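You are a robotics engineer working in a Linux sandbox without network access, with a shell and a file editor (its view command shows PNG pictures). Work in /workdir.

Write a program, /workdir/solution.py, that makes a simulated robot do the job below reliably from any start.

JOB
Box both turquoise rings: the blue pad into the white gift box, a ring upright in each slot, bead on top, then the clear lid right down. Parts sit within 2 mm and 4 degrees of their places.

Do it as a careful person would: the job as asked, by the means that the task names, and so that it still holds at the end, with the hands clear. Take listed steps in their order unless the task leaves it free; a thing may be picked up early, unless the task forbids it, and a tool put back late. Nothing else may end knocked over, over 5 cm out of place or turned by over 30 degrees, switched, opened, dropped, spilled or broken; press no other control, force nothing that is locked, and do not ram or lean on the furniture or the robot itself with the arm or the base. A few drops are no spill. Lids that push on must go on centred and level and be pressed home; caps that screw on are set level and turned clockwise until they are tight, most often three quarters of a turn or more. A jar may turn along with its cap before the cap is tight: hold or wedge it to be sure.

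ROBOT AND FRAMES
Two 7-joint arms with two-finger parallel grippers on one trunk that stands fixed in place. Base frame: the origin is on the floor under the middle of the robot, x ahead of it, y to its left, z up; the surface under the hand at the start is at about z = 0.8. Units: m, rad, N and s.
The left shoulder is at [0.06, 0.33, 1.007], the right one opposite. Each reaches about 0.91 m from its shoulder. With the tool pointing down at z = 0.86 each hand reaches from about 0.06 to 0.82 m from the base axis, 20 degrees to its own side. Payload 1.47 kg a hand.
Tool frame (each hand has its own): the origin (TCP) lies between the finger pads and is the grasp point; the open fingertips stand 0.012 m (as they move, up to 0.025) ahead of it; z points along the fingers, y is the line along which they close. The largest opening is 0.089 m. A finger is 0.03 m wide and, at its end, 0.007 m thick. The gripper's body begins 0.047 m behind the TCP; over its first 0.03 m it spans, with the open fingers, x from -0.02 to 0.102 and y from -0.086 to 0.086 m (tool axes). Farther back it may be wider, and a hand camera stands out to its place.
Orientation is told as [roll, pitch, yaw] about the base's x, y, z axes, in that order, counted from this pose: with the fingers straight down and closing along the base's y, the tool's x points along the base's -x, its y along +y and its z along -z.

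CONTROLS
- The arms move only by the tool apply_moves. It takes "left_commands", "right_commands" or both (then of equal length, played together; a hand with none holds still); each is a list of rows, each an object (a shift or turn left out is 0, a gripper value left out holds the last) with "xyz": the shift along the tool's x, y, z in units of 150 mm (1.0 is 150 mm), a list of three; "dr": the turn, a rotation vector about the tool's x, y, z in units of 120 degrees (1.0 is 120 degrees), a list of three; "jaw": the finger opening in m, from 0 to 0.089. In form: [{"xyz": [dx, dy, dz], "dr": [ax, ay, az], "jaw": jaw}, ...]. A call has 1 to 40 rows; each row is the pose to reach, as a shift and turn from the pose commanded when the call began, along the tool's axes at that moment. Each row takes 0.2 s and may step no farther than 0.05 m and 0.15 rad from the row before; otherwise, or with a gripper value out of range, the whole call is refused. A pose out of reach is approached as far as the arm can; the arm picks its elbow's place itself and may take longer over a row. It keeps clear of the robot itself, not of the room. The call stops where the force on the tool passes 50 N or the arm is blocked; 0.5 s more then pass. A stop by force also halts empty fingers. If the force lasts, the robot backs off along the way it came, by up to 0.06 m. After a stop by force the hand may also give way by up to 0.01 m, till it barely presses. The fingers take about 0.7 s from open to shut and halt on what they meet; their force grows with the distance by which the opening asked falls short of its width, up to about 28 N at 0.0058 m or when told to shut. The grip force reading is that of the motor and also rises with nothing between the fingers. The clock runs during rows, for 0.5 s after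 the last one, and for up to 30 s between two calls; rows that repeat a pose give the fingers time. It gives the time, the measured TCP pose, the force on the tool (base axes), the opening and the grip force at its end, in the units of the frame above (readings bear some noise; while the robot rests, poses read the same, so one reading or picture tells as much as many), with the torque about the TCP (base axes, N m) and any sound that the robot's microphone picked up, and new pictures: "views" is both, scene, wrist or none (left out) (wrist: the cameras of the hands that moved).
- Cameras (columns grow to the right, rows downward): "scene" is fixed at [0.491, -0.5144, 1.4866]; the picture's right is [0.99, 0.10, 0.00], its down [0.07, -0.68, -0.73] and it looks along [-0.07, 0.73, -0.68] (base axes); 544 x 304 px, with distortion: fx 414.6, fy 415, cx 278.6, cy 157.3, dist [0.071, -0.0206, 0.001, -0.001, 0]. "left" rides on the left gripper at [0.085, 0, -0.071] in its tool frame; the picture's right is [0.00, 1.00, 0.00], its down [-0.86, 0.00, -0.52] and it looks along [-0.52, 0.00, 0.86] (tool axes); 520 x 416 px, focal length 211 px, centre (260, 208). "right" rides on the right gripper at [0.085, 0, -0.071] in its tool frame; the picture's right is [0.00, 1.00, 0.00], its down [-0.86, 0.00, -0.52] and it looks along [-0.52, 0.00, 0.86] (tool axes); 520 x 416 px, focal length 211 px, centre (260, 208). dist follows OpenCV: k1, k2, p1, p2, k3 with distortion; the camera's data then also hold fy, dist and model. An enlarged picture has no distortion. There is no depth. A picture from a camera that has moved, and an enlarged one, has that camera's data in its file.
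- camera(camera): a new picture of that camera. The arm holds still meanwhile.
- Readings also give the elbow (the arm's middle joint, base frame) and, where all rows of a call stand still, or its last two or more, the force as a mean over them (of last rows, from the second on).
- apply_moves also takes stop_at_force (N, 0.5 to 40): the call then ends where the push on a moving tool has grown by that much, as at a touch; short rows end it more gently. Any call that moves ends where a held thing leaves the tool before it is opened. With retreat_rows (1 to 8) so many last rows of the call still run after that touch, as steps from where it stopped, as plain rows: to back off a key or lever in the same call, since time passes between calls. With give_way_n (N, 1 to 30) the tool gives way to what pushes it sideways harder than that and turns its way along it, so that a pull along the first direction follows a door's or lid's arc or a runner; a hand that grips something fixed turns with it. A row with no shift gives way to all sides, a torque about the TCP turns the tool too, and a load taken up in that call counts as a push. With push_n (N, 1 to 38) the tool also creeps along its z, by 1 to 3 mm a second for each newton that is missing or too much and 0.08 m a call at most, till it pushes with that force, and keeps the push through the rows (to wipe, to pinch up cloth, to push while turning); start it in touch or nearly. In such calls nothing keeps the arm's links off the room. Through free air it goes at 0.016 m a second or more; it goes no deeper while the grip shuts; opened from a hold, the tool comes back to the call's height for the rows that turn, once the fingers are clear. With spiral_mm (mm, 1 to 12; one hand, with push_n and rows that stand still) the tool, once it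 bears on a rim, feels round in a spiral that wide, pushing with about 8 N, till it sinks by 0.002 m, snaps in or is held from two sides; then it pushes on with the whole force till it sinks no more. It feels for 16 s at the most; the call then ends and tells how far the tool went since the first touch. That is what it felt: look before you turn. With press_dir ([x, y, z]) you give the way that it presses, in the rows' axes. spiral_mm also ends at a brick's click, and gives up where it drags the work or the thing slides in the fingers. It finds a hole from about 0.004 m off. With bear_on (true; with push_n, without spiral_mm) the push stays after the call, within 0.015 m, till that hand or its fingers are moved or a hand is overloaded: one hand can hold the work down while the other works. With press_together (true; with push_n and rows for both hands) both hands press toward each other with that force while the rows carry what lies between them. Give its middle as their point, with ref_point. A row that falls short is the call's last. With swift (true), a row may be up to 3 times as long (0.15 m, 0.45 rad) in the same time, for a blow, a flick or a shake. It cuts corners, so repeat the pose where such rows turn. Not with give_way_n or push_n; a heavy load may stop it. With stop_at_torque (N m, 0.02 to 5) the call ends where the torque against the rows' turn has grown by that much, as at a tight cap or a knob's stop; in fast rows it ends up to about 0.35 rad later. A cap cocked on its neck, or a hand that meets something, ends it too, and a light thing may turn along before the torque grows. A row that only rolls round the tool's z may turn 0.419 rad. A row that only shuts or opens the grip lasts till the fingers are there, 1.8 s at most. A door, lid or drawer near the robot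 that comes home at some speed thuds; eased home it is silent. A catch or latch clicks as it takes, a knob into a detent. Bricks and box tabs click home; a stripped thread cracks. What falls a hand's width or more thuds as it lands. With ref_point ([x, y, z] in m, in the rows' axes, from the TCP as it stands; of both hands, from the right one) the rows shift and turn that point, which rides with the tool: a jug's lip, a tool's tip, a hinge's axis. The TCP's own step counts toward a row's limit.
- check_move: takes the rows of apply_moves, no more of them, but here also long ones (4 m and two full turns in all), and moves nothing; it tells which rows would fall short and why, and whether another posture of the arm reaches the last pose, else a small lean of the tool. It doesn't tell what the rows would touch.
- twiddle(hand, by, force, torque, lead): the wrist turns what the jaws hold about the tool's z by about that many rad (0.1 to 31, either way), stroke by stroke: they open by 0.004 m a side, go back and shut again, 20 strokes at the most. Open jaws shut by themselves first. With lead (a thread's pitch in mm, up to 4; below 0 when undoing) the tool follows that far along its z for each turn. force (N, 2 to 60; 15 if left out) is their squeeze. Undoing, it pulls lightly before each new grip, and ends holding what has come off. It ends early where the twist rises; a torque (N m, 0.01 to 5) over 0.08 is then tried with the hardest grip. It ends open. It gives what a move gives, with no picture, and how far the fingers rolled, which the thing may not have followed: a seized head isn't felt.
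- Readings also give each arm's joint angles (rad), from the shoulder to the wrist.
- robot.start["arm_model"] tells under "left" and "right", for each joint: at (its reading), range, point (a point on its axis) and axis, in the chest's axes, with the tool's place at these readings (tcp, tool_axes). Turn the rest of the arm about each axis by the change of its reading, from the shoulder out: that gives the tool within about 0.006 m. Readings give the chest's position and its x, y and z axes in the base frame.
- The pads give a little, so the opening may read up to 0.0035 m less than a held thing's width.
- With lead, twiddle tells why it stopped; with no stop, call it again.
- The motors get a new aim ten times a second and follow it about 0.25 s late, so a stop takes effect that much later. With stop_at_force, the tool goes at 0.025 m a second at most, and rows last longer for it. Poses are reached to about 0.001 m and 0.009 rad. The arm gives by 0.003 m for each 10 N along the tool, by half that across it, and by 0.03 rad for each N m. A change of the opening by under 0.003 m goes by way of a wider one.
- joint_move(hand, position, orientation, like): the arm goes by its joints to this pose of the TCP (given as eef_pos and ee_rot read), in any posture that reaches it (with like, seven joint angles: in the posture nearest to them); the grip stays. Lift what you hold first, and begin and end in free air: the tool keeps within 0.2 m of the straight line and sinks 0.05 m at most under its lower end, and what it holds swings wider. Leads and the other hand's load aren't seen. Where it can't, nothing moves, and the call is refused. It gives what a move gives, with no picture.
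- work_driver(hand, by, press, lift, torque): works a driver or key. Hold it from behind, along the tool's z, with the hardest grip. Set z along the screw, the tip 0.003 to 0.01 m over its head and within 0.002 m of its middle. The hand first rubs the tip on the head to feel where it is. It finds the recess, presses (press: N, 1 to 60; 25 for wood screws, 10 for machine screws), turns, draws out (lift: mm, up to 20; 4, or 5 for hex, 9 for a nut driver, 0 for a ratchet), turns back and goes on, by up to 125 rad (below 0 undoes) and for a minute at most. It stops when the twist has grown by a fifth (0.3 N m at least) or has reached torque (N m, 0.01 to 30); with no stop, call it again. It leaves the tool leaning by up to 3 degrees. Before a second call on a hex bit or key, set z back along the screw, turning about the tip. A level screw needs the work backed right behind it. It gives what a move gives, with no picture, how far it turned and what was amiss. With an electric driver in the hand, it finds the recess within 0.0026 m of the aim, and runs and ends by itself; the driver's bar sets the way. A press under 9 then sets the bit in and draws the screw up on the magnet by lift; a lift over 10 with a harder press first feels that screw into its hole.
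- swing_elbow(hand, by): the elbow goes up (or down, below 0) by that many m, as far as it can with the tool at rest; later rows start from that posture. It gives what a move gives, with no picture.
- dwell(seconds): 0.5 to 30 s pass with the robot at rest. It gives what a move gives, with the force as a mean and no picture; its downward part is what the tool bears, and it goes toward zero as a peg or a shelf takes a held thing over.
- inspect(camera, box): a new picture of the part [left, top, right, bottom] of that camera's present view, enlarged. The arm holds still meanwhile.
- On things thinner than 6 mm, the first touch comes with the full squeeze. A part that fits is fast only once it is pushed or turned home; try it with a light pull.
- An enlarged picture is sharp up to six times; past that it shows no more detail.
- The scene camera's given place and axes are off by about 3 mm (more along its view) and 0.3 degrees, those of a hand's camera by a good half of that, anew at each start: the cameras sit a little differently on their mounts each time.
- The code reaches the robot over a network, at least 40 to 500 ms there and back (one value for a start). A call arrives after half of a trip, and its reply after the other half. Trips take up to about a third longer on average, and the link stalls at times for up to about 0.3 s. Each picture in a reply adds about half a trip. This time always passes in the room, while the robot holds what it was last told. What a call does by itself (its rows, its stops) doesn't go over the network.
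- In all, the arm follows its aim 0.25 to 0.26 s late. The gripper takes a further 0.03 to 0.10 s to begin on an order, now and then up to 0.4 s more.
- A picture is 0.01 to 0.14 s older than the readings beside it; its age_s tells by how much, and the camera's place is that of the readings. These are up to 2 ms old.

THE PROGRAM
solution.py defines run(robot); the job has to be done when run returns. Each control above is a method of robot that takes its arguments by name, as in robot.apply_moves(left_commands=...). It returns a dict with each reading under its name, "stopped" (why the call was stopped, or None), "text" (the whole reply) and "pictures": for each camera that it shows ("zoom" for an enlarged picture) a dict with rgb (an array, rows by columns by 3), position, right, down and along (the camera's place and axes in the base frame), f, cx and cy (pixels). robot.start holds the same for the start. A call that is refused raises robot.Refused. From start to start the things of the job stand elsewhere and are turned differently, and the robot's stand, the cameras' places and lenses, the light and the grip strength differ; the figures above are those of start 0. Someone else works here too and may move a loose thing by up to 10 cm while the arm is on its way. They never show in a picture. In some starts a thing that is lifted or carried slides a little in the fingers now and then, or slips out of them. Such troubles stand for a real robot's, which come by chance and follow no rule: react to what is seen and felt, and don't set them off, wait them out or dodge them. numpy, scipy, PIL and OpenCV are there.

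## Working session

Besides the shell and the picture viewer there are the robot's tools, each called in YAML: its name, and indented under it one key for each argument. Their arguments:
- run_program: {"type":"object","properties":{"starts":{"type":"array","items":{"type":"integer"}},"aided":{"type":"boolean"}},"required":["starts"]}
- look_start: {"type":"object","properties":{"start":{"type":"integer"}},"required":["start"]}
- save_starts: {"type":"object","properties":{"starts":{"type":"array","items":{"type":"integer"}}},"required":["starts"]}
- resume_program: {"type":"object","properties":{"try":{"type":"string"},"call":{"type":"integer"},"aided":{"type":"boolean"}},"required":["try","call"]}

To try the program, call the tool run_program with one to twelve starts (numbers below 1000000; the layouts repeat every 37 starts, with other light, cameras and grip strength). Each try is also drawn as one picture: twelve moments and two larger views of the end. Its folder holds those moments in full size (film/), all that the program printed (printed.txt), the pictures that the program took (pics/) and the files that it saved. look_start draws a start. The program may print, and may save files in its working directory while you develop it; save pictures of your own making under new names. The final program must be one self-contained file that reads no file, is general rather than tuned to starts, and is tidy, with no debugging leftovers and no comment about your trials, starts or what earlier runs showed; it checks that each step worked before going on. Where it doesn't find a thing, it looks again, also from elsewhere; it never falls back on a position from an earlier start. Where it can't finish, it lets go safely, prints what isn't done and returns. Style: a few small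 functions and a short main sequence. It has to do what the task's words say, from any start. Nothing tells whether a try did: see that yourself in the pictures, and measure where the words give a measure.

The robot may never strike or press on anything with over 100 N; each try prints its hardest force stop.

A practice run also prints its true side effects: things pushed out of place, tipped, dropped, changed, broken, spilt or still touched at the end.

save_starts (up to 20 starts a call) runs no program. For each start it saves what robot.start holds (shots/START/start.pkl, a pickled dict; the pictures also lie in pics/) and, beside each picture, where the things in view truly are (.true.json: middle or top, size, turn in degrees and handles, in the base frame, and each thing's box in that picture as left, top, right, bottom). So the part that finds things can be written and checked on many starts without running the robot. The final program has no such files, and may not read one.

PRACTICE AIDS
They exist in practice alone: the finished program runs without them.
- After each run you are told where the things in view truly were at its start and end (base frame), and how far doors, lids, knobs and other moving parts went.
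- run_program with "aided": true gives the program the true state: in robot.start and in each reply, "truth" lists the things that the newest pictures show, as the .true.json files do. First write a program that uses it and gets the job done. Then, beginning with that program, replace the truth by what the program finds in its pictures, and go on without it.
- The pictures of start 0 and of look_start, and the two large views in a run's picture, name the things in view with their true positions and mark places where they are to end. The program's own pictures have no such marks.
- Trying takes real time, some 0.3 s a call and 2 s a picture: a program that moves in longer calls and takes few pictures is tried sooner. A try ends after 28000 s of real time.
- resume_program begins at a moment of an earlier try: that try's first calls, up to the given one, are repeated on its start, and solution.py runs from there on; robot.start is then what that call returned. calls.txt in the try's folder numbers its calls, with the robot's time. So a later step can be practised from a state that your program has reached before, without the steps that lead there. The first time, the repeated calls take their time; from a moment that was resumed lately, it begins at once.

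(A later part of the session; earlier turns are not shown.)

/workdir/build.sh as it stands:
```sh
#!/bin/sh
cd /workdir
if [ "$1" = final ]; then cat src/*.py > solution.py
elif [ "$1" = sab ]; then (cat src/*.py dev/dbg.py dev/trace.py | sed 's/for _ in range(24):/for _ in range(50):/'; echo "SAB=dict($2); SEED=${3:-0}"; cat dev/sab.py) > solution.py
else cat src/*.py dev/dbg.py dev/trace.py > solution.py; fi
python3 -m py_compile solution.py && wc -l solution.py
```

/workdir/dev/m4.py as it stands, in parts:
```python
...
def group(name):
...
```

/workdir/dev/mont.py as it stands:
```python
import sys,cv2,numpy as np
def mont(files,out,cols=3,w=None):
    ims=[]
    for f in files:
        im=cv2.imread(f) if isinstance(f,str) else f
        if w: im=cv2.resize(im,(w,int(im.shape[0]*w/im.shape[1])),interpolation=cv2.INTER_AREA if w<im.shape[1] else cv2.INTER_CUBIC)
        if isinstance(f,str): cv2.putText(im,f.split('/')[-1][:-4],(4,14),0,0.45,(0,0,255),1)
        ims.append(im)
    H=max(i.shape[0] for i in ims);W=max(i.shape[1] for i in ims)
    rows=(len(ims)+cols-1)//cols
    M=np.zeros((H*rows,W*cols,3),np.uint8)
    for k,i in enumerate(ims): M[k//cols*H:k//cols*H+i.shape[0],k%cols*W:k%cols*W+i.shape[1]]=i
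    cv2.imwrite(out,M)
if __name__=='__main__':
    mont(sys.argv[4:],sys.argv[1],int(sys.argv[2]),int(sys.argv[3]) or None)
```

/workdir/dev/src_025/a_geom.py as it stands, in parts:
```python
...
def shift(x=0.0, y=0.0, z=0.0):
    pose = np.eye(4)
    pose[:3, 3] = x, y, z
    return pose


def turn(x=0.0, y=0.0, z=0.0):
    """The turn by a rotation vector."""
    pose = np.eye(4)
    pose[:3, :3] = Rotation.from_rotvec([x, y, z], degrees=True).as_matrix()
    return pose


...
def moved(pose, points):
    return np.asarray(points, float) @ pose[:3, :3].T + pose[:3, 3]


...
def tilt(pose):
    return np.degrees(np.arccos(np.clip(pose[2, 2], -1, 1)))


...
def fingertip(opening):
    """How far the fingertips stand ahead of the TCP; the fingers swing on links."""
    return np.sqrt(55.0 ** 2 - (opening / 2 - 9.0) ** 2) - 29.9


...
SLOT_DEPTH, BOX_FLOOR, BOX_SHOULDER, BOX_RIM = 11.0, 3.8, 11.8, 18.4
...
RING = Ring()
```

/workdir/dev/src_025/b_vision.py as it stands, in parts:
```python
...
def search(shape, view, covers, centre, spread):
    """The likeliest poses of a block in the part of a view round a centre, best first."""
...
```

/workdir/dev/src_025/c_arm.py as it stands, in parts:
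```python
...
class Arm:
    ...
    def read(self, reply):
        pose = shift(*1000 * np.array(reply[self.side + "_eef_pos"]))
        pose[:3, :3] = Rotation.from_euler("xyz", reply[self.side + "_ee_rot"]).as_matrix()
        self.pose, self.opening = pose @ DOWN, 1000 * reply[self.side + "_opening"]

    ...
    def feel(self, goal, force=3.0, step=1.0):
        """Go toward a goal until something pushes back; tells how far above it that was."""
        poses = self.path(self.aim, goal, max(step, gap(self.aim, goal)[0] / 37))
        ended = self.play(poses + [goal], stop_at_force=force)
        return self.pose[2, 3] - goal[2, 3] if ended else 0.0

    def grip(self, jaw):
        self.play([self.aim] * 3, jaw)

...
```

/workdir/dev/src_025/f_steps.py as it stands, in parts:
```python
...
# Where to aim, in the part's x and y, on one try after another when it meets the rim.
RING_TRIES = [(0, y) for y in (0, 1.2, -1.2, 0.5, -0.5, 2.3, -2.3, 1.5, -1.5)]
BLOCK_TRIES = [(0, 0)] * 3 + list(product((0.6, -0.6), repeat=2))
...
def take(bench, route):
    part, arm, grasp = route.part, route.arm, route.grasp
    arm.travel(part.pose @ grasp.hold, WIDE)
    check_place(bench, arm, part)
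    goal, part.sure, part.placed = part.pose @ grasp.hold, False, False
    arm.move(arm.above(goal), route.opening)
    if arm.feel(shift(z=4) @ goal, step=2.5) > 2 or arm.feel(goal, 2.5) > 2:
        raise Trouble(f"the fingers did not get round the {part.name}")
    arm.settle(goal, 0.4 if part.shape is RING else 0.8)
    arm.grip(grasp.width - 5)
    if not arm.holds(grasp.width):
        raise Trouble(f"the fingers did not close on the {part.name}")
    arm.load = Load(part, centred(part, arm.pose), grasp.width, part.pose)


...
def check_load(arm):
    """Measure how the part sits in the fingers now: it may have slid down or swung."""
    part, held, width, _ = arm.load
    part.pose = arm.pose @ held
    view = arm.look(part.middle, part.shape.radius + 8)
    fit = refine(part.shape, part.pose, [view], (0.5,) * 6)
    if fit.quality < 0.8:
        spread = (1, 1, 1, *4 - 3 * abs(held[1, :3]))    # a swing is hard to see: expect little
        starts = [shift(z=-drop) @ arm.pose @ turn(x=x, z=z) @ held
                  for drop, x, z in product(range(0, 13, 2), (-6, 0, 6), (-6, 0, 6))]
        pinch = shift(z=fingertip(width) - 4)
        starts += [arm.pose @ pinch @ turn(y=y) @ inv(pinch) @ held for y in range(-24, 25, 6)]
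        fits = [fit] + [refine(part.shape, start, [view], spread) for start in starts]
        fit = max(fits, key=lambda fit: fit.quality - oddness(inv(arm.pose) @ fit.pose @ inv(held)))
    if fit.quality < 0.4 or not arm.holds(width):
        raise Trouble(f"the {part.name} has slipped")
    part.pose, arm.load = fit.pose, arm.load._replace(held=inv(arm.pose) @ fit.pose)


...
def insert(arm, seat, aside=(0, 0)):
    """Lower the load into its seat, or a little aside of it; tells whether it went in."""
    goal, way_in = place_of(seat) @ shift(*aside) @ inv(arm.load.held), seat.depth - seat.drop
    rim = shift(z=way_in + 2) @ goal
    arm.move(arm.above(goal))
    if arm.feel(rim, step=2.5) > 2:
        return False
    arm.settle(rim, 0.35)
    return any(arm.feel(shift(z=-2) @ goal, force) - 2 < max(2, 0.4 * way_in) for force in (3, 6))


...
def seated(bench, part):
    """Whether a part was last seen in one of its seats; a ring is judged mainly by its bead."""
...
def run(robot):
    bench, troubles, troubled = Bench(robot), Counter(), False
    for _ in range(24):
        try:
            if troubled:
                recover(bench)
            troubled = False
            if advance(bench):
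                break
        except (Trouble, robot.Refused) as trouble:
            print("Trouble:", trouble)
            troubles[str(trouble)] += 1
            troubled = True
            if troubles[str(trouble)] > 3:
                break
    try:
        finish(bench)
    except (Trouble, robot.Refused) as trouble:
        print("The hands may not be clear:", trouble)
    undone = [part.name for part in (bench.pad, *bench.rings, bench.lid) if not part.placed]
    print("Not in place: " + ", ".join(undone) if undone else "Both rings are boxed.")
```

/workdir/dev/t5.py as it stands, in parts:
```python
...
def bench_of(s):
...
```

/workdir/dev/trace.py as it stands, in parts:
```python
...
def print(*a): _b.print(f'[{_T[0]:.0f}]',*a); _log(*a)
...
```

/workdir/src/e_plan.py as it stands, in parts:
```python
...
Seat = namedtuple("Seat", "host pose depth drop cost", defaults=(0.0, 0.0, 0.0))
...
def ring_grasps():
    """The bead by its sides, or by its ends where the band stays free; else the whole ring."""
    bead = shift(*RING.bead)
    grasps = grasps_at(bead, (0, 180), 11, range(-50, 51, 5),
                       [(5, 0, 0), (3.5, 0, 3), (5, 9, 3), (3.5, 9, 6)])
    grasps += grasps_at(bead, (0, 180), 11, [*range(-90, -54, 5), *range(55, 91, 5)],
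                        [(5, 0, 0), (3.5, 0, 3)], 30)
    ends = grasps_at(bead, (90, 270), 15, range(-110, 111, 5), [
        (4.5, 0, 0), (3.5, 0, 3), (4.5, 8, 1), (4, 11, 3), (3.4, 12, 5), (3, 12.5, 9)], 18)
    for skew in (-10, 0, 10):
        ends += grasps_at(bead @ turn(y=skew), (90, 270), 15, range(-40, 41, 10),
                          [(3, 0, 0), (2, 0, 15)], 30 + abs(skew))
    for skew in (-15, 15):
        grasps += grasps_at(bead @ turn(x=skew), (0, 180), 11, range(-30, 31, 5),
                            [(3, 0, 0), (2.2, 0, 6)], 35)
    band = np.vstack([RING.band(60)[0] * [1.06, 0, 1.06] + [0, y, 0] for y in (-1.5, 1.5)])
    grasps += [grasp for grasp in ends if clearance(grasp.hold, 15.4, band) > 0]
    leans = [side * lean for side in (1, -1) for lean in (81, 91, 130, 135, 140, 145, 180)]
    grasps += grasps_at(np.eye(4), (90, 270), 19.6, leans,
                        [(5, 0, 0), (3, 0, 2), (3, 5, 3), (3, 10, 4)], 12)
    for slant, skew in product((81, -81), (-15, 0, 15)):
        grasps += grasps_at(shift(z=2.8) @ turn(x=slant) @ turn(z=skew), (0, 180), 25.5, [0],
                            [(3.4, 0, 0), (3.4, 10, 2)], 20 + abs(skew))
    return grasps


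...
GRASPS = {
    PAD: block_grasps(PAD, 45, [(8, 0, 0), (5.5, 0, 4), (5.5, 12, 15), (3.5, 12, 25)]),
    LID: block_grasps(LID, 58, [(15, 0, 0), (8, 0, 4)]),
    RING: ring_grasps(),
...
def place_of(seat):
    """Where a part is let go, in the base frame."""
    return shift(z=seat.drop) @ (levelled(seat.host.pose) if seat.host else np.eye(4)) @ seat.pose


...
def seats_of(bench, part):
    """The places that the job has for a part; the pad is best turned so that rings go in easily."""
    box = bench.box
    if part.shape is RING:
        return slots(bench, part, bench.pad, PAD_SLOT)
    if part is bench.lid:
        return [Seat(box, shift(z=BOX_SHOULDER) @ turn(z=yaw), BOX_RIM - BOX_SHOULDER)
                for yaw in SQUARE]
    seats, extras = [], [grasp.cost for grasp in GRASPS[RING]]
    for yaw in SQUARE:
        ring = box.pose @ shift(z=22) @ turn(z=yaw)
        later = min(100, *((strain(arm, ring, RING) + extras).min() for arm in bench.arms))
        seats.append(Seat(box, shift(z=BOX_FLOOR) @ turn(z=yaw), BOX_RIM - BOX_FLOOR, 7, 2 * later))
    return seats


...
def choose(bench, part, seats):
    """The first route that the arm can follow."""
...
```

View /workdir/view/a.png

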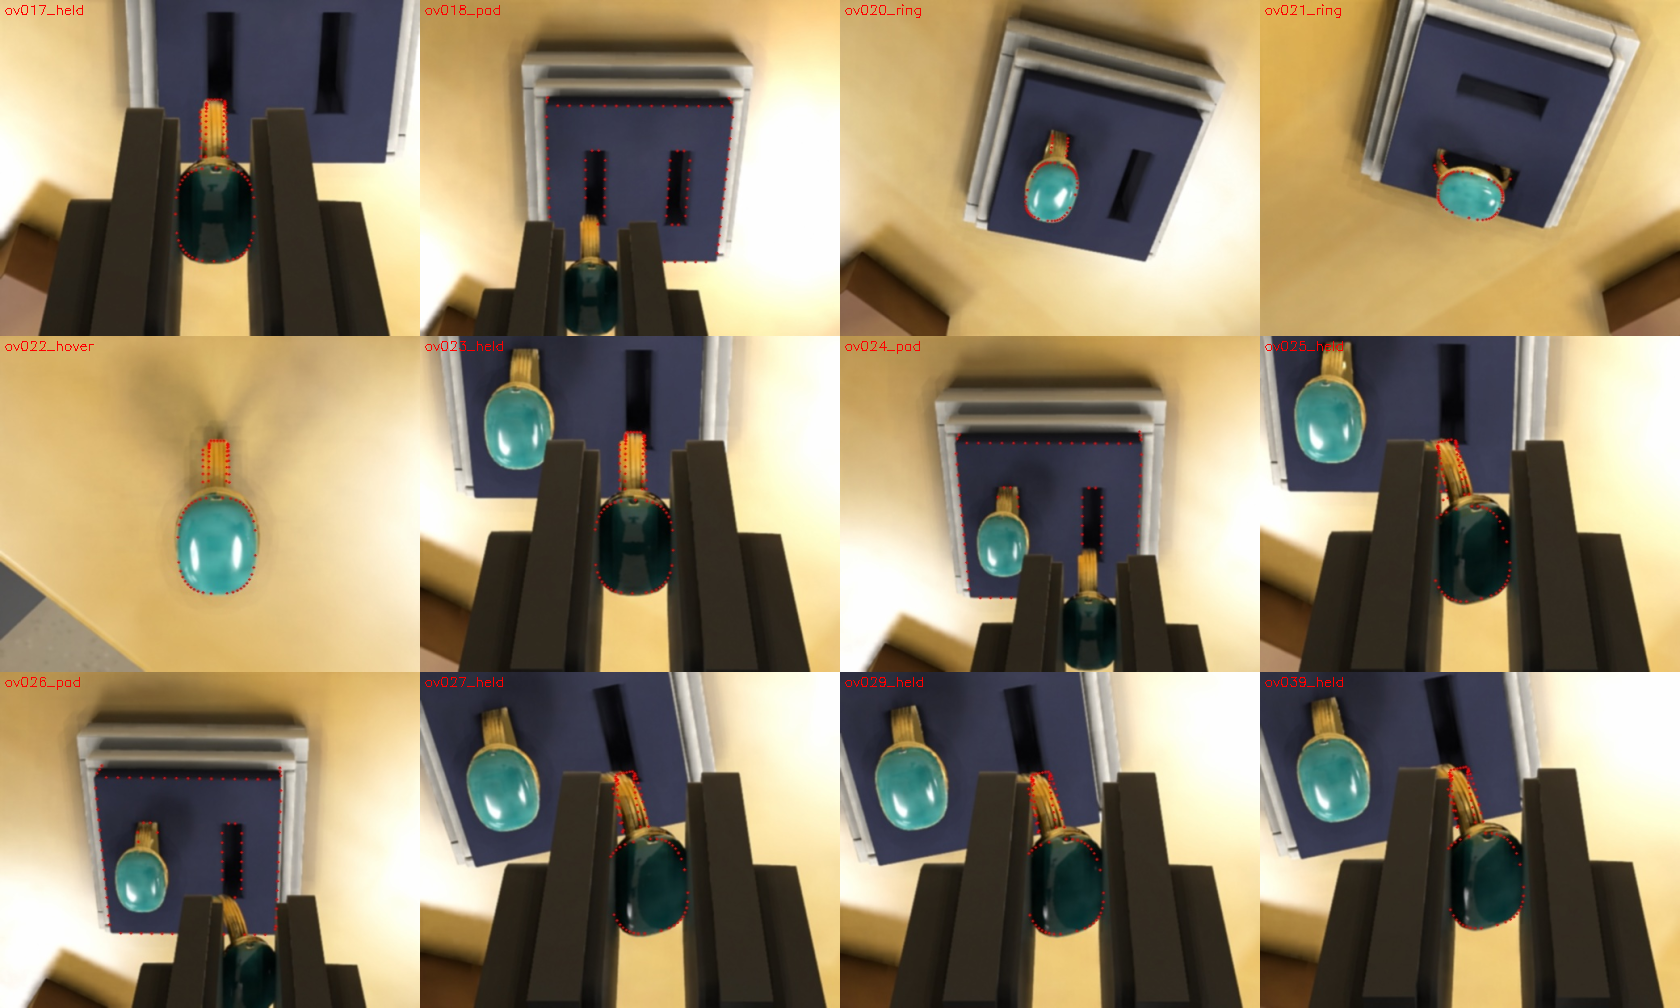

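```bash
cd /workdir && cat > dev/st1.py <<'EOF'
import glob,re,sys,numpy as np
rows=[]
for d in sorted(glob.glob('runs/0[12]*')):
    try: L=open(d+'/trace.txt').read().split('\n')
    except: continue
    if d<'runs/014': continue
    route=None;state=None;n=0
    for i,l in enumerate(L):
        if 'ROUTE' in l: route=l; n=0; held=False
        if ' took ' in l: held=True
        if route and 'ring' in route.split(' to ')[0] and 'to None' not in route and held and 'settle' in l:
            fs=[]
            for m in L[i+1:i+3]:
                if 'feel' in m: fs.append((np.array(re.findall(r'\[([^\]]*)\]',m)[1].split(),float),'stop' in m))
                else: break
            nxt=next((m for m in L[i+1:] if 'SEATED' in m or 'in hand' in m or 'Trouble' in m or 'ROUTE' in m),'')
            w=re.search(r' w (\S+)',route).group(1); n+=1
            rows.append((d[5:],l.split(']')[0][1:],w,n,fs,nxt))
for w in('11','15'):
    R=[r for r in rows if r[2]==w and r[3]==1]
    print('w',w,'first tries',len(R),'clean',sum(len(r[4])==1 for r in R))
    for r in rows:
        if r[2]==w and len(r[4])==2 and r[3]<=2: print('  ',r[0],r[1],r[3],[f'{f[0][2]:.1f}'+'s'*f[1] for f in r[4]],re.sub(r' +',' ',r[5].split('] ',1)[1])[:75])
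EOF
python3 dev/st1.py
```

```text
w 11 first tries 79 clean 73
   024_start3 1614 1 ['12.6s', '12.1s']  in hand [-0.21 0.4 0.03] [1.42 0.06 1.55] q 0.71 open 11.2
   024_start3 1639 2 ['9.8s', '9.0s']  in hand [-0.14 -0.06 0.01] [ 0.02 0.03 -0.02] q 0.63 open 10.7
   025_start21 1388 1 ['12.2s', '12.1s']  in hand [ 0.41 -0.56 -0.12] [-2.37 0.16 2.11] q 0.88 open 10.9
   026_start30 237 1 ['12.1s', '9.7s']  in hand [-0.86 2.43 0.71] [ 8. -0.15 9.33] q 0.79 open 10.7
   026_start30 266 2 ['11.4s', '11.3s']  in hand [-0.05 0.06 0. ] [ 0.04 -0.02 0.02] q 0.82 open 10.7
   026_start32 297 1 ['8.3s', '0.2'] NOT SEATED second ring [-7.05 1.16 -6.07] [72.01 10.83 10.92]
   026_start36 247 1 ['11.1s', '1.9'] SEATED first ring [-0.03 0.08 0.28] [-0. -0. 0.13]
   026_start74 662 1 ['12.2s', '11.9s']  in hand [0.16 0.21 0.16] [ 0.1 -0.05 -0.05] q 0.87 open 10.8
w 15 first tries 29 clean 22
   021_start61 397 1 ['7.0s', '1.2'] ROUTE first ring right to pad cost 18.6 w 11 gc 0.0 open 19 ['(tw137 ln4 st
   024_start3 1112 1 ['12.4s', '11.4s']  in hand [-0.24 -0.35 0.63] [0. 1.89 0.63] q 0.55 open 15.0
   024_start3 1144 2 ['9.7s', '8.1s']  in hand [0. 0. 0.] [-0. 0. 0.] q 0.37 open 15.0
   025_start17 677 1 ['5.8s', '1.4'] ROUTE second ring left to pad cost 3.3 w 11 gc 0.0 open 19 ['(tw135 ln4 st5
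   025_start21 823 1 ['9.6s', '7.9s']  in hand [0.25 0.22 0.19] [-0.28 -2.99 4.01] q 0.88 open 15.100000000000001
   025_start21 846 2 ['10.8s', '10.6s']  in hand [ 0.04 0.05 -0.06] [-0.07 0. -0.01] q 0.85 open 15.100000000000001
   025_start21 1313 1 ['5.6s', '3.9'] ROUTE first ring left to pad cost 16.7 w 11 gc 0.0 open 19 ['(tw126 ln0 st4
   025_start26 534 1 ['6.8s', '6.2s']  in hand [-0.12 -0.54 0.05] [-6.19 -0.07 -0.86] q 0.86 open 15.0
   026_start32 665 1 ['6.9s', '6.2s']  in hand [-0.16 -0.05 0.19] [ 0.02 0.01 -0. ] q 0.67 open 15.4
   026_start32 686 2 ['6.6s', '6.3s']  in hand [ 0.13 -0.21 0.44] [0.02 0.05 0. ] q 0.66 open 15.4
```

```bash
cd /workdir && awk -F'[][]' '$2>=261 && $2<=370' runs/026_start32/trace.txt | cut -c1-170; awk -F'[][]' '$2>=620 && $2<=775' runs/026_start32/trace.txt | cut -c1-170; ls runs/026_start32 | grep -e held -e hover | tr '\n' ' '
```

```text
[261]   fit box [675.39 -69.57 800.33] yaw 43.7 tilt 0.0 q 0.8 2 c0.77 1.0s ov30
[261] ROUTE second ring right to pad cost 3.4 w 11 gc 0.0 open 19 ['(tw132 ln5 st404)', '(tw158 ln4 st581)'] 0.1s
[272]    feel [ 0.12  0.07 -0.03] F [0.1 0.6 0.2] 
[274]    feel [ 0.52  0.27 -0.03] F [0.8 0.  0.4] 
[279]    settle [ 0.12  0.17 -0.53] 0.37
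[280]  took second ring 10.6
[287]   in hand [ 0.09  0.17 -0.17] [-0.01  0.05  0.13] q 0.9 open 10.6
[287]   fit pad [675.66 -69.53 804.29] yaw 43.7 tilt 0.7 q 0.99 1 c0.76 0.2s ov33
[292]    feel [ 0.72  1.09 -0.24] F [ 0.5 -0.5  0.2] 
[297]    settle [ 0.12 -0.01  0.16] 0.19
[299]    feel [0.92 0.89 8.26] F [ 0.2 -0.3  1. ] stop
[302]    feel [0.42 0.09 0.16] F [ 0.  -0.7  0. ] 
[315]   fit pad [674.87 -69.86 803.68] yaw 43.9 tilt 0.6 q 0.77 2 c0.80 2.4s ov34
[315]   fit ring [651.28 -60.06 824.89] yaw 58.2 tilt 72.7 [661.74 -66.39 828.7 ] q 0.75 1.9s
[315] NOT SEATED second ring [-7.05  1.16 -6.07] [72.01 10.83 10.92]
[315] ROUTE second ring right to pad cost 90.3 w 15 gc 27 open 27 ['(tw234 ln3 st610)', '(tw249 ln70 st550)'] 0.1s
[334]    feel [ 0.24 -0.45 -0.34] F [ 1.3  0.  -0.7] 
[336]    feel [0.74 0.35 0.06] F [0.2 0.2 0.7] 
[337]    settle [-0.16 -0.25  0.06] 0.2
[339]  took second ring 15.100000000000001
[346]   in hand [ 0.06  0.33 -0.12] [0.12 0.01 0.03] q 0.72 open 15.100000000000001
[346]   fit pad [677.49 -70.3  804.91] yaw 133.5 tilt 0.3 q 0.36 1 c0.27 1.2s ov39
[346]   fit pad [628.61 -80.72 800.69] yaw -89.2 tilt 0.1 q 0.33 1 c0.31 0.9s ov40
[346]   fit pad [688.72  -6.58 800.79] yaw -8.0 tilt 0.4 q 0.42 1 c0.30 0.7s ov41
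[346] Trouble: the pad is not where it was
[364]    feel [ 0.18 -0.12  0.14] F [-0.2  0.2 -0.6] 
[364]    settle [ 0.18 -0.12  0.14] 0.28
[369]    feel [ 1.28 -0.12  1.84] F [-0.4  0.8  0.8] stop
[624] ROUTE second ring right to ring holder cost 86.1 w 15 gc 27 open 23 ['(tw96 ln51 st523)', '(tw43 ln30 st319)'] 0.2s
[637]    feel [0.25 0.39 1.22] F [0.  0.4 0. ] 
[639]    feel [-0.15  0.09  0.22] F [ 0.8 -0.5 -0.3] 
[639]    settle [-0.15  0.09  0.22] 0.12
[640]  took second ring 15.4
[650]   in hand [-0.04 -0.17  0.29] [-0.01  0.07 -0.03] q 0.79 open 15.4
[650]   fit holder [470.28 -40.04 800.27] yaw 85.0 tilt 0.0 q 0.84 1 c0.63 1.1s ov81
[660]    feel [-0.76  0.34  0.16] F [ 0.   0.3 -0.7] 
[665]    settle [-0.16  0.14  0.56] 0.25
[667]    feel [-0.26  0.44  6.86] F [0.2 0.5 0.3] stop
[669]    feel [0.74 1.04 6.16] F [0.9 0.1 1.2] stop
[674]   in hand [-0.16 -0.05  0.19] [ 0.02  0.01 -0.  ] q 0.67 open 15.4
[674]   fit holder [469.95 -39.72 800.26] yaw 85.2 tilt 0.0 q 0.88 1 c0.62 0.9s ov83
[684]    feel [ 0.02 -0.23 -0.93] F [-0.4 -0.3 -0.2] 
[686]    settle [ 0.02 -0.23 -0.63] 0.35
[688]    feel [ 0.02 -0.13  6.57] F [0.5 1.  0.2] stop
[689]    feel [-0.18 -0.03  6.27] F [ 0.6 -0.6  0.6] stop
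[694]   in hand [ 0.13 -0.21  0.44] [0.02 0.05 0.  ] q 0.66 open 15.4
[694]   fit holder [470.9  -39.8  800.24] yaw 85.1 tilt 0.0 q 0.88 1 c0.62 1.2s ov85
[704]    feel [ 0.5  -0.4   0.04] F [ 0.  -0.2 -0.6] 
[710]   STOP stopped in row 4 (right hand): the held thing left the tool; the commanded pose is now the 9.9 [429.2 -36.7 854.1] yaw -5.0 tilt 30.1
[710] Trouble: the right hand met something or lost its load
[730]   fit ring [462.58 -41.36 819.39] yaw 94.3 tilt 81.1 [449.97 -42.31 821.37] q 0.83 1.6s
[744]   fit box [673.99 -69.74 800.28] yaw 43.1 tilt 0.0 q 0.79 2 c0.77 1.0s ov88
[744]   fit pad [674.02 -69.81 803.79] yaw 42.2 tilt 0.4 q 0.85 2 c0.83 2.0s ov89
[744] SEATED pad [-0.03 -0.07 -0.3 ] [-0.01 -0.35 -0.87]
[758]   fit pad [673.61 -69.39 802.9 ] yaw 42.2 tilt 0.5 q 0.89 2 c0.83 2.1s ov90
[758]   fit ring [666.98 -61.61 821.7 ] yaw 40.8 tilt 0.0 [666.98 -61.61 834.5 ] q 0.95 1.6s
[758] SEATED first ring [ 0.31 -0.23  0.5 ] [ 0.    0.   -1.42]
[771]   fit box [674.26 -69.68 800.32] yaw 43.1 tilt 0.0 q 0.79 2 c0.79 1.0s ov93
[771] Trouble: no way to take hold of the second ring
held136.pkl held346.pkl held554.pkl held650.pkl held674.pkl held694.pkl ov019_held.jpg ov023_hover.jpg ov031_hover.jpg ov032_held.jpg ov037_hover.jpg ov038_held.jpg ov066_hover.jpg ov067_held.jpg ov071_hover.jpg ov072_held.jpg ov079_hover.jpg ov080_held.jpg ov082_held.jpg ov084_held.jpg ov099_hover.jpg ov100_held.jpg 
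```

```bash
cd /workdir && cat > dev/st2.py <<'EOF'
import glob,re,sys,numpy as np
from collections import Counter
C=Counter(); slides=[]; two=[]
for d in sorted(glob.glob('runs/0[12]*')):
    try: L=open(d+'/trace.txt').read().split('\n')
    except: continue
    if d<'runs/014': continue
    kind=None; held=False; drops=0; car=0
    for i,l in enumerate(L):
        if ' took ' in l: kind=l.split()[-2]; held=True; first=True; C[kind,'carry']+=1; car+=1
        if 'ROUTE' in l: held=False
        if held and ('left the tool' in l or 'has slipped' in l): C[kind,'drop']+=1; held=False; drops+=1
        if held and 'in hand' in l and first:
            first=False; B=re.findall(r'\[([^\]]*)\]',l); v=np.array(B[1].split(),float); a=np.array(B[2].split(),float)
            if np.linalg.norm(v)>1.5 or np.linalg.norm(a)>4: slides.append((d[5:],kind,v,a))
        if held and kind in('pad','lid') and 'settle' in l and i+2<len(L) and 'in hand' in ' '.join(L[i-4:i]):
            fs=[]
            for m in L[i+1:i+4]:
                if 'feel' in m: fs.append('%.1f'%float(re.findall(r'\[([^\]]*)\]',m)[1].split()[2])+'s'*('stop' in m))
                else: break
            C[kind,'ins']+=1
            if len(fs)>1+(kind=='lid') or fs and fs[0].endswith('s') and float(fs[0][:-1])>4: two.append((d[5:],kind,fs))
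    if drops: print(d[5:],f'{drops}/{car}',end='; ')
print();print(sorted(C.items()))
for s in slides: print(*s)
for s in two: print(*s)
EOF
python3 dev/st2.py
```

```text
016_start11 1/5; 016_start5 1/7; 021_start42 2/9; 021_start55 1/7; 021_start61 1/7; 023_start12 1/5; 024_start15 2/12; 024_start3 1/15; 025_start21 1/12; 026_start32 2/8; 026_start35 4/7; 026_start74 1/4; 
[(('lid', 'carry'), 49), (('lid', 'ins'), 41), (('pad', 'carry'), 72), (('pad', 'drop'), 8), (('pad', 'ins'), 52), (('ring', 'carry'), 146), (('ring', 'drop'), 10)]
015_start13 pad [-1.29  0.16 -8.47] [0.31 2.36 0.32]
015_start22 ring [-0.95  2.47  1.83] [-5.21  4.36  5.85]
016_start11 lid [-1.72 -2.66 -4.86] [-3.94  2.42 -1.46]
016_start7 ring [-0.28 -1.59 -2.27] [ 0.17  1.22 -2.51]
021_start42 ring [ 0.67 -1.18 -0.07] [-0.22 -1.39 -4.6 ]
021_start55 pad [-0.83  0.   -3.6 ] [-0.04  3.74  0.12]
021_start57 ring [ 3.48  0.46 -3.33] [ 0.89 -9.31 -2.24]
021_start61 pad [-0.5   0.54 -4.93] [1.55 1.36 0.13]
024_start12 pad [-0.    5.02  1.54] [ 0.39 -0.28  0.06]
024_start12 lid [-0.85  3.77 -5.84] [ 1.41  0.29 -9.71]
024_start15 lid [-0.09  0.03 -6.08] [-0.06  0.08 -0.16]
024_start3 ring [-0.07  0.5  -2.09] [ 2.39  0.17 -3.3 ]
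024_start3 ring [-0.32 -0.52 -0.27] [-2.29 -0.01 -7.22]
025_start21 ring [ 1.92 -0.02 -0.16] [0.23 8.33 0.54]
025_start21 ring [ 0.02 -1.39 -0.66] [-0.07  2.28  0.75]
025_start21 lid [-0.07  0.42 -5.51] [0.57 0.19 0.28]
025_start23 ring [0.5  0.43 0.17] [ 0.47 -0.04 -5.22]
025_start26 ring [-0.06 -0.17 -0.53] [ 0.01  1.68 -4.38]
025_start26 lid [ 1.23  0.05 -6.36] [ 0.12 -2.44 -0.29]
026_start18 lid [-1.03 -0.8  -4.88] [-0.74  1.67  0.99]
026_start32 pad [-0.31 -0.04 -3.9 ] [-0.1  -0.61 -0.02]
026_start33 pad [ 0.03  0.06 -2.89] [ 0.01 -0.02  0.13]
026_start74 ring [ 0.97 -0.38 -1.24] [-0.26  0.01  1.02]
016_start2 pad ['7.6s', '0.9']
021_start44 pad ['7.2s', '1.2']
021_start61 lid ['8.8s', '1.6', '6.5']
021_start68 pad ['7.2s', '0.8']
024_start12 lid ['11.1s', '11.5s']
024_start15 pad ['8.4s', '0.1']
024_start15 lid ['8.7s', '2.0', '6.5']
```

```bash
cd /workdir && awk -F'[][]' '$2>=186 && $2<=500' runs/026_start74/trace.txt | cut -c1-170 | grep -v -e 'fit box' -e 'fit pad' ; ls runs/026_start74 | grep -e held -e hover -e ring | tr '\n' ' '; ls runs/026_start74/film
```

```text
[186]   STOP stopped in row 10 (left hand): the held thing left the tool; the commanded pose is now the 5.8 [580.3  74.9 886.9] yaw 74.8 tilt 0.4
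[186] Trouble: the left hand met something or lost its load
[211]   fit ring False False q 0.0 0.0s
[217]   fit ring False False q 0.0 0.0s
[217]   fit ring False False q 0.0 0.0s
[250]   fit ring False False q 0.0 0.0s
[256]   fit ring False False q 0.0 0.0s
[256]   fit ring False False q 0.0 0.0s
[290]   fit ring [742.68  44.6  803.48] yaw 72.2 tilt 81.0 [754.72  40.74 805.47] q 0.82 1.7s
[303] SEATED pad [-0.25  0.13 -0.24] [ 0.42 -0.2  -0.37]
[327]   fit ring [509.03 -80.44 809.81] yaw 35.6 tilt 0.0 [509.03 -80.44 822.61] q 0.96 2.3s
[347] ROUTE second ring left to pad cost 0.5 w 11 gc 0.0 open 19 ['(tw78 ln0 st538)', '(tw91 ln0 st520)'] 0.1s
[358]    feel [-0.26 -0.75  1.24] F [ 0.  -0.1 -0.2] 
[360]    feel [-0.16 -0.55  0.44] F [ 0.1  0.4 -0.3] 
[369]    settle [ 0.14  0.05 -0.86] 0.07
[371]  took second ring 10.9
[378]   in hand [-0.16 -0.38 -0.15] [-0.18 -0.05  0.09] q 0.96 open 10.9
[383]    feel [ 0.47 -1.02  0.74] F [ 0.6  0.5 -0.3] 
[394]    settle [-0.33 -0.12 -0.66] 0.33
[398]    feel [0.67 0.48 2.34] F [0.1 0.2 0.3] stop
[411]   fit ring [596.03  87.19 822.33] yaw 66.3 tilt 0.0 [596.03  87.19 835.13] q 0.96 2.0s
[411] SEATED second ring [ 0.39 -0.23  0.15] [ 0.   -0.   -0.08]
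[411] ROUTE first ring left to None cost 118.5 w 15 gc 23 open 23 ['(tw184 ln23 st585)', '(tw126 ln24 st464)'] 4.0s
[434]    feel [0.8  0.05 2.36] F [-0.7 -2.4  2.3] 
[435]    feel [0.8  0.05 6.26] F [-0.8 -0.4  1.2] stop
[435] Trouble: the fingers did not get round the first ring
[452] SEATED pad [-0.1  -0.04 -0.44] [-0.31  0.02 -0.57]
[464]   fit ring [595.85  87.1  822.38] yaw 63.6 tilt 0.0 [595.85  87.1  835.18] q 0.9 1.7s
[464] SEATED second ring [0.62 0.07 0.56] [ 0.    0.   -3.05]
[480]   fit ring [742.85  44.54 803.56] yaw 72.6 tilt 81.0 [754.91  40.75 805.56] q 0.81 1.5s
[492] ROUTE first ring left to None cost 118.4 w 15 gc 23 open 23 ['(tw5 ln23 st585)', '(tw92 ln24 st513)'] 3.7s
held648.pkl ov005_ring.jpg ov006_ring.jpg ov007_ring.jpg ov008_ring.jpg ov012_held.jpg ov016_hover.jpg ov017_ring.jpg ov018_ring.jpg ov019_ring.jpg ov020_ring.jpg ov021_ring.jpg ov022_ring.jpg ov023_ring.jpg ov024_ring.jpg ov025_ring.jpg ov026_ring.jpg ov027_ring.jpg ov028_ring.jpg ov029_ring.jpg ov030_ring.jpg ov033_ring.jpg ov034_ring.jpg ov036_hover.jpg ov037_held.jpg ov040_ring.jpg ov041_ring.jpg ov042_hover.jpg ov046_ring.jpg ov047_ring.jpg ov048_ring.jpg ov049_ring.jpg ov051_hover.jpg ov055_ring.jpg ov056_ring.jpg ov057_ring.jpg ov058_ring.jpg ov060_hover.jpg ov064_ring.jpg ov065_ring.jpg ov066_hover.jpg ov067_held.jpg ov069_held.jpg ov072_ring.jpg ov073_ring.jpg ov074_ring.jpg ov075_ring.jpg ov077_hover.jpg 00_0s.png
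01_36s.png
02_61s.png
03_99s.png
04_126s.png
05_180s.png
06_228s.png
07_321s.png
08_399s.png
09_555s.png
10_655s.png
11_765s.png
```

```bash
cd /workdir && cd runs/026_start74 && python3 ../../dev/mont.py ../../view/a.png 3 520 ov029_ring.jpg ov030_ring.jpg ov042_hover.jpg ov051_hover.jpg $(ls pics/*left.png | tail -1) film/09_555s.png
```

```text
(no output)
```

View /workdir/view/a.png

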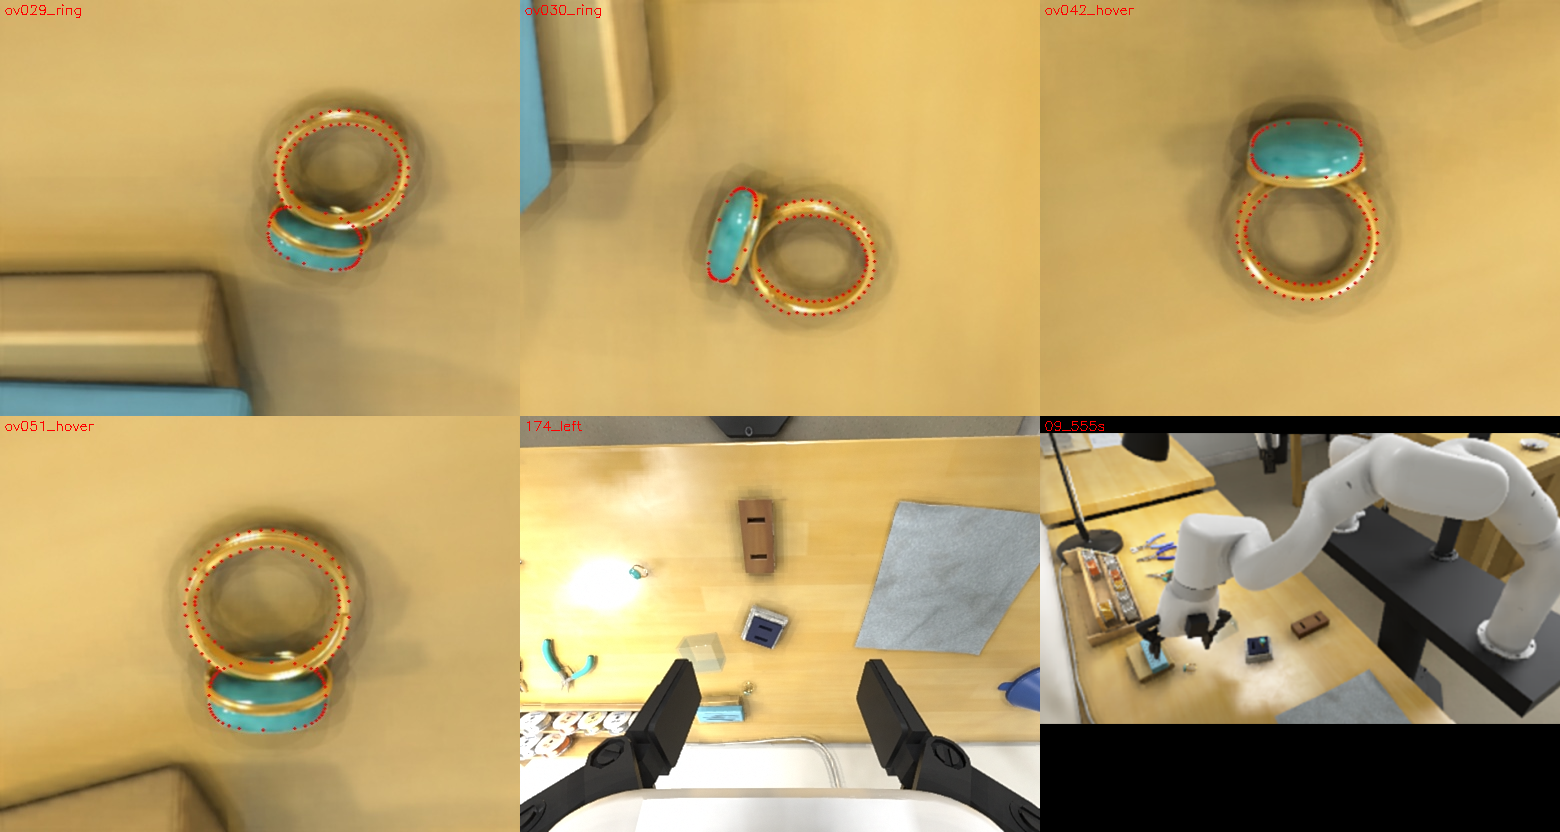

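```bash
cd /workdir && python3 - <<'EOF'
def sub(p,a,b):
    s=open(p).read(); assert s.count(a)==1,(p,a,s.count(a)); open(p,'w').write(s.replace(a,b))
e='src/e_plan.py'; f='src/f_steps.py'
sub(e,"""                       [(5, 0, 0), (3.5, 0, 3), (5, 9, 3), (3.5, 9, 6)])
""","""                       [(9, 0, 0), (7, 0, 6), (5, 0, 12), (3.5, 0, 15), (5, 9, 15), (3.5, 9, 18)])
""")
sub(e,"[(8, 0, 0), (5.5, 0, 4), (5.5, 12, 15), (3.5, 12, 25)]","[(13, 0, 0), (10.5, 0, 8), (8, 0, 14), (5.5, 0, 18),\n                                (5.5, 12, 25), (3.5, 12, 35)]")
sub(e,"[(15, 0, 0), (8, 0, 4)]","[(15, 0, 0), (8, 0, 14)]")
sub(e,"""        seats.append(Seat(box, shift(z=BOX_FLOOR) @ turn(z=yaw), BOX_RIM - BOX_FLOOR, 7, 2 * later))
""","""        seats += [Seat(box, shift(z=BOX_FLOOR) @ turn(z=yaw), BOX_RIM - BOX_FLOOR, drop,
                       2 * later + drop / 2) for drop in (7, 11)]
""")
sub(f,"arm.grip(grasp.width - 5)","arm.grip(grasp.width - 6)")
sub(f,"RING_TRIES = [(0, y) for y in (0, 1.2, -1.2, 0.5, -0.5, 2.3, -2.3, 1.5, -1.5)]","RING_TRIES = [(0, y) for y in (0, 0, 1, -1, 2, -2)]")
sub(f,"""    return any(arm.feel(shift(z=-2) @ goal, force) - 2 < max(2, 0.4 * way_in) for force in (3, 6))
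""","""    return arm.feel(shift(z=-2) @ goal, step=0.5) - 2 < max(2, 0.4 * way_in)
""")
sub(f,"""        starts = [shift(z=-drop) @ arm.pose @ turn(x=x, z=z) @ held
                  for drop, x, z in product(range(0, 13, 2), (-6, 0, 6), (-6, 0, 6))]
        pinch = shift(z=fingertip(width) - 4)
        starts += [arm.pose @ pinch @ turn(y=y) @ inv(pinch) @ held for y in range(-24, 25, 6)]
""","""        pinch = shift(*moved(held, RING.bead if part.shape is RING else part.shape.middle))
        slides = [*product(range(0, 13, 2), (-7, 0, 7), [0], (-7, 0, 7)),
                  *product((0, 3, 6), [0], range(-24, 25, 6), [0]),
                  *product((0, 3), (-15, 0, 15), [0], (-15, 0, 15))]
        starts = [shift(z=-drop) @ arm.pose @ pinch @ turn(*swing) @ inv(pinch) @ held
                  for drop, *swing in slides]
""")
sub(f,"if troubles[str(trouble)] > 3:","if troubles[str(trouble)] > 7:")
sub(f,"for _ in range(24):","for _ in range(36):")
EOF
sed -i 's/for _ in range(24):/for _ in range(36):/' build.sh
cat > dev/t28.py <<'EOF'
exec(open('/workdir/dev/t5.py').read().split("if __name__")[0])
for s in range(37):
    b=bench_of(s); out=[]
    if any(p.pose is None for p in b.parts): continue
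    for part in [b.pad,*b.rings,b.lid]:
        for _ in range(4):
            if seated(b,part): break
            r=choose(b,part,seats_of(b,part)); e=[p@r.grasp.hold for p in(part.pose,place_of(r.seat))]
            out.append(f"{part.name[:1]}>{r.seat.host.name[:3] if r.seat.host else 'tab'} w{r.grasp.width:.0f} gc{r.grasp.cost:.0f} d{r.seat.drop:.0f} l{180-tilt(e[1]):.0f}")
            part.pose=shift(z=-r.seat.drop)@place_of(r.seat)
    print(s,' | '.join(out))
EOF
python3 dev/t28.py
```

```text
0 p>box w45 gc0 d11 l0 | f>pad w11 gc0 d0 l0 | s>pad w11 gc0 d0 l0 | l>box w58 gc0 d0 l8
1 p>box w45 gc0 d11 l0 | f>pad w11 gc0 d0 l0 | s>pad w11 gc0 d0 l0 | l>box w58 gc0 d0 l0
2 p>box w45 gc0 d11 l0 | f>pad w11 gc0 d0 l0 | s>pad w15 gc19 d0 l0 | l>box w58 gc0 d0 l0
3 p>box w45 gc0 d11 l0 | f>pad w11 gc0 d0 l0 | s>pad w11 gc0 d0 l0 | l>box w58 gc0 d0 l0
4 p>box w45 gc0 d11 l4 | f>pad w11 gc0 d0 l0 | s>pad w11 gc0 d0 l0 | l>box w58 gc0 d0 l0
5 p>box w45 gc0 d11 l4 | f>pad w11 gc0 d0 l0 | s>pad w15 gc19 d0 l15 | l>box w58 gc0 d0 l4
6 p>box w45 gc0 d11 l4 | f>pad w11 gc0 d0 l5 | s>pad w11 gc0 d0 l5 | l>box w58 gc0 d0 l24
7 p>box w45 gc0 d11 l0 | f>pad w11 gc0 d0 l0 | s>pad w11 gc0 d0 l0 | l>box w58 gc0 d0 l4
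8 p>box w45 gc0 d11 l0 | f>pad w11 gc0 d0 l0 | s>pad w11 gc0 d0 l0 | l>box w58 gc0 d0 l16
9 p>box w45 gc0 d11 l4 | f>rin w15 gc23 d6 l30 | f>pad w11 gc0 d0 l0 | s>pad w11 gc0 d0 l0 | l>box w58 gc0 d0 l0
10 p>box w45 gc0 d11 l0 | f>pad w11 gc0 d0 l0 | s>pad w11 gc0 d0 l0 | l>box w58 gc0 d0 l0
11 p>box w45 gc8 d11 l20 | f>pad w11 gc0 d0 l0 | s>pad w11 gc0 d0 l5 | l>box w58 gc0 d0 l4
12 p>box w45 gc0 d11 l4 | f>pad w11 gc0 d0 l0 | s>pad w11 gc0 d0 l5 | l>box w58 gc0 d0 l0
13 p>box w45 gc0 d11 l4 | f>pad w11 gc0 d0 l5 | s>pad w15 gc19 d0 l30 | l>box w58 gc0 d0 l12
14 p>box w45 gc0 d11 l0 | f>pad w11 gc0 d0 l0 | s>pad w11 gc0 d0 l5 | l>box w58 gc0 d0 l0
15 p>box w45 gc0 d11 l0 | f>pad w11 gc0 d0 l0 | s>pad w11 gc0 d0 l0 | l>box w58 gc0 d0 l0
16 p>box w45 gc0 d11 l4 | f>pad w11 gc0 d0 l0 | s>pad w11 gc6 d0 l15 | l>box w58 gc0 d0 l4
17 p>box w45 gc0 d11 l4 | f>pad w11 gc6 d0 l5 | s>pad w11 gc0 d0 l5 | l>box w58 gc0 d0 l16
18 p>box w45 gc8 d11 l12 | f>pad w11 gc0 d0 l5 | s>pad w11 gc6 d0 l15 | l>box w58 gc0 d0 l24
19 p>box w45 gc0 d11 l0 | f>pad w11 gc0 d0 l0 | s>pad w15 gc23 d0 l0 | l>box w58 gc0 d0 l0
20 p>box w45 gc0 d11 l4 | f>pad w11 gc0 d0 l0 | s>pad w11 gc0 d0 l5 | l>box w58 gc0 d0 l4
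21 p>box w45 gc0 d11 l4 | f>pad w11 gc0 d0 l0 | s>pad w11 gc0 d0 l5 | l>box w58 gc0 d0 l8
22 p>box w45 gc0 d11 l4 | f>pad w11 gc0 d0 l0 | s>tab w20 gc16 d0 l0 | s>rin w15 gc23 d6 l30 | s>pad w15 gc19 d0 l10 | l>box w58 gc0 d0 l4
23 p>box w45 gc0 d11 l4 | f>pad w11 gc0 d0 l0 | s>pad w11 gc0 d0 l0 | l>box w58 gc0 d0 l0
24 p>box w45 gc0 d11 l4 | f>pad w11 gc0 d0 l0 | s>tab w20 gc16 d0 l0 | s>rin w15 gc23 d6 l30 | s>pad w11 gc0 d0 l0 | l>box w58 gc0 d0 l4
25 p>box w45 gc0 d11 l0 | f>pad w11 gc0 d0 l0 | s>pad w11 gc0 d0 l0 | l>box w58 gc0 d0 l0
26 p>box w45 gc0 d11 l0 | f>pad w11 gc0 d0 l0 | s>pad w11 gc0 d0 l0 | l>box w58 gc0 d0 l12
27 p>box w45 gc0 d11 l4 | f>pad w11 gc0 d0 l5 | s>pad w11 gc0 d0 l5 | l>box w58 gc0 d0 l12
28 p>box w45 gc0 d11 l0 | f>pad w11 gc0 d0 l0 | s>pad w11 gc0 d0 l0 | l>box w58 gc0 d0 l0
29 p>box w45 gc0 d11 l0 | f>pad w11 gc0 d0 l0 | s>pad w11 gc0 d0 l0 | l>box w58 gc0 d0 l0
30 p>box w45 gc0 d11 l4 | f>pad w11 gc0 d0 l5 | s>pad w11 gc0 d0 l5 | l>box w58 gc0 d0 l8
31 p>box w45 gc8 d11 l16 | f>pad w11 gc6 d0 l10 | s>pad w15 gc19 d0 l15 | l>box w58 gc0 d0 l12
32 p>box w45 gc0 d11 l0 | f>pad w11 gc0 d0 l0 | s>pad w11 gc0 d0 l5 | l>box w58 gc0 d0 l4
33 p>box w45 gc0 d11 l0 | f>pad w11 gc0 d0 l0 | s>pad w11 gc0 d0 l0 | l>box w58 gc0 d0 l4
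34 p>box w45 gc0 d11 l0 | f>pad w11 gc0 d0 l0 | s>pad w11 gc0 d0 l0 | l>box w58 gc0 d0 l0
35 p>box w45 gc0 d11 l0 | f>pad w11 gc0 d0 l0 | s>pad w11 gc0 d0 l5 | l>box w58 gc0 d0 l0
36 p>box w45 gc0 d11 l0 | f>pad w11 gc0 d0 l0 | s>pad w11 gc0 d0 l0 | l>box w58 gc0 d0 l24
```

```bash
cd /workdir && sed -i 's/(3, 12.5, 9)\], 18)/(3, 12.5, 9)], 30)/; s/(2, 0, 15)\], 30 + abs(skew))/(2, 0, 15)], 42 + abs(skew))/; s/(2.2, 0, 6)\], 35)/(2.2, 0, 6)], 47)/; s/\[(5, 0, 0), (3.5, 0, 3)\], 30)/[(5, 0, 0), (3.5, 0, 3)], 42)/' src/e_plan.py && python3 dev/t28.py | grep w15; ./build.sh
```

```text
9 p>box w45 gc0 d11 l4 | f>rin w15 gc35 d6 l30 | f>pad w11 gc0 d0 l0 | s>pad w11 gc0 d0 l0 | l>box w58 gc0 d0 l0
22 p>box w45 gc0 d11 l4 | f>pad w11 gc0 d0 l0 | s>tab w20 gc16 d0 l0 | s>rin w15 gc35 d6 l30 | s>pad w11 gc0 d0 l0 | l>box w58 gc0 d0 l4
24 p>box w45 gc0 d11 l4 | f>pad w11 gc0 d0 l0 | s>tab w20 gc16 d0 l0 | s>rin w15 gc35 d6 l30 | s>pad w11 gc0 d0 l0 | l>box w58 gc0 d0 l4
31 p>box w45 gc8 d11 l16 | f>pad w11 gc6 d0 l10 | s>pad w15 gc31 d0 l15 | l>box w58 gc0 d0 l12
1593 solution.py
```

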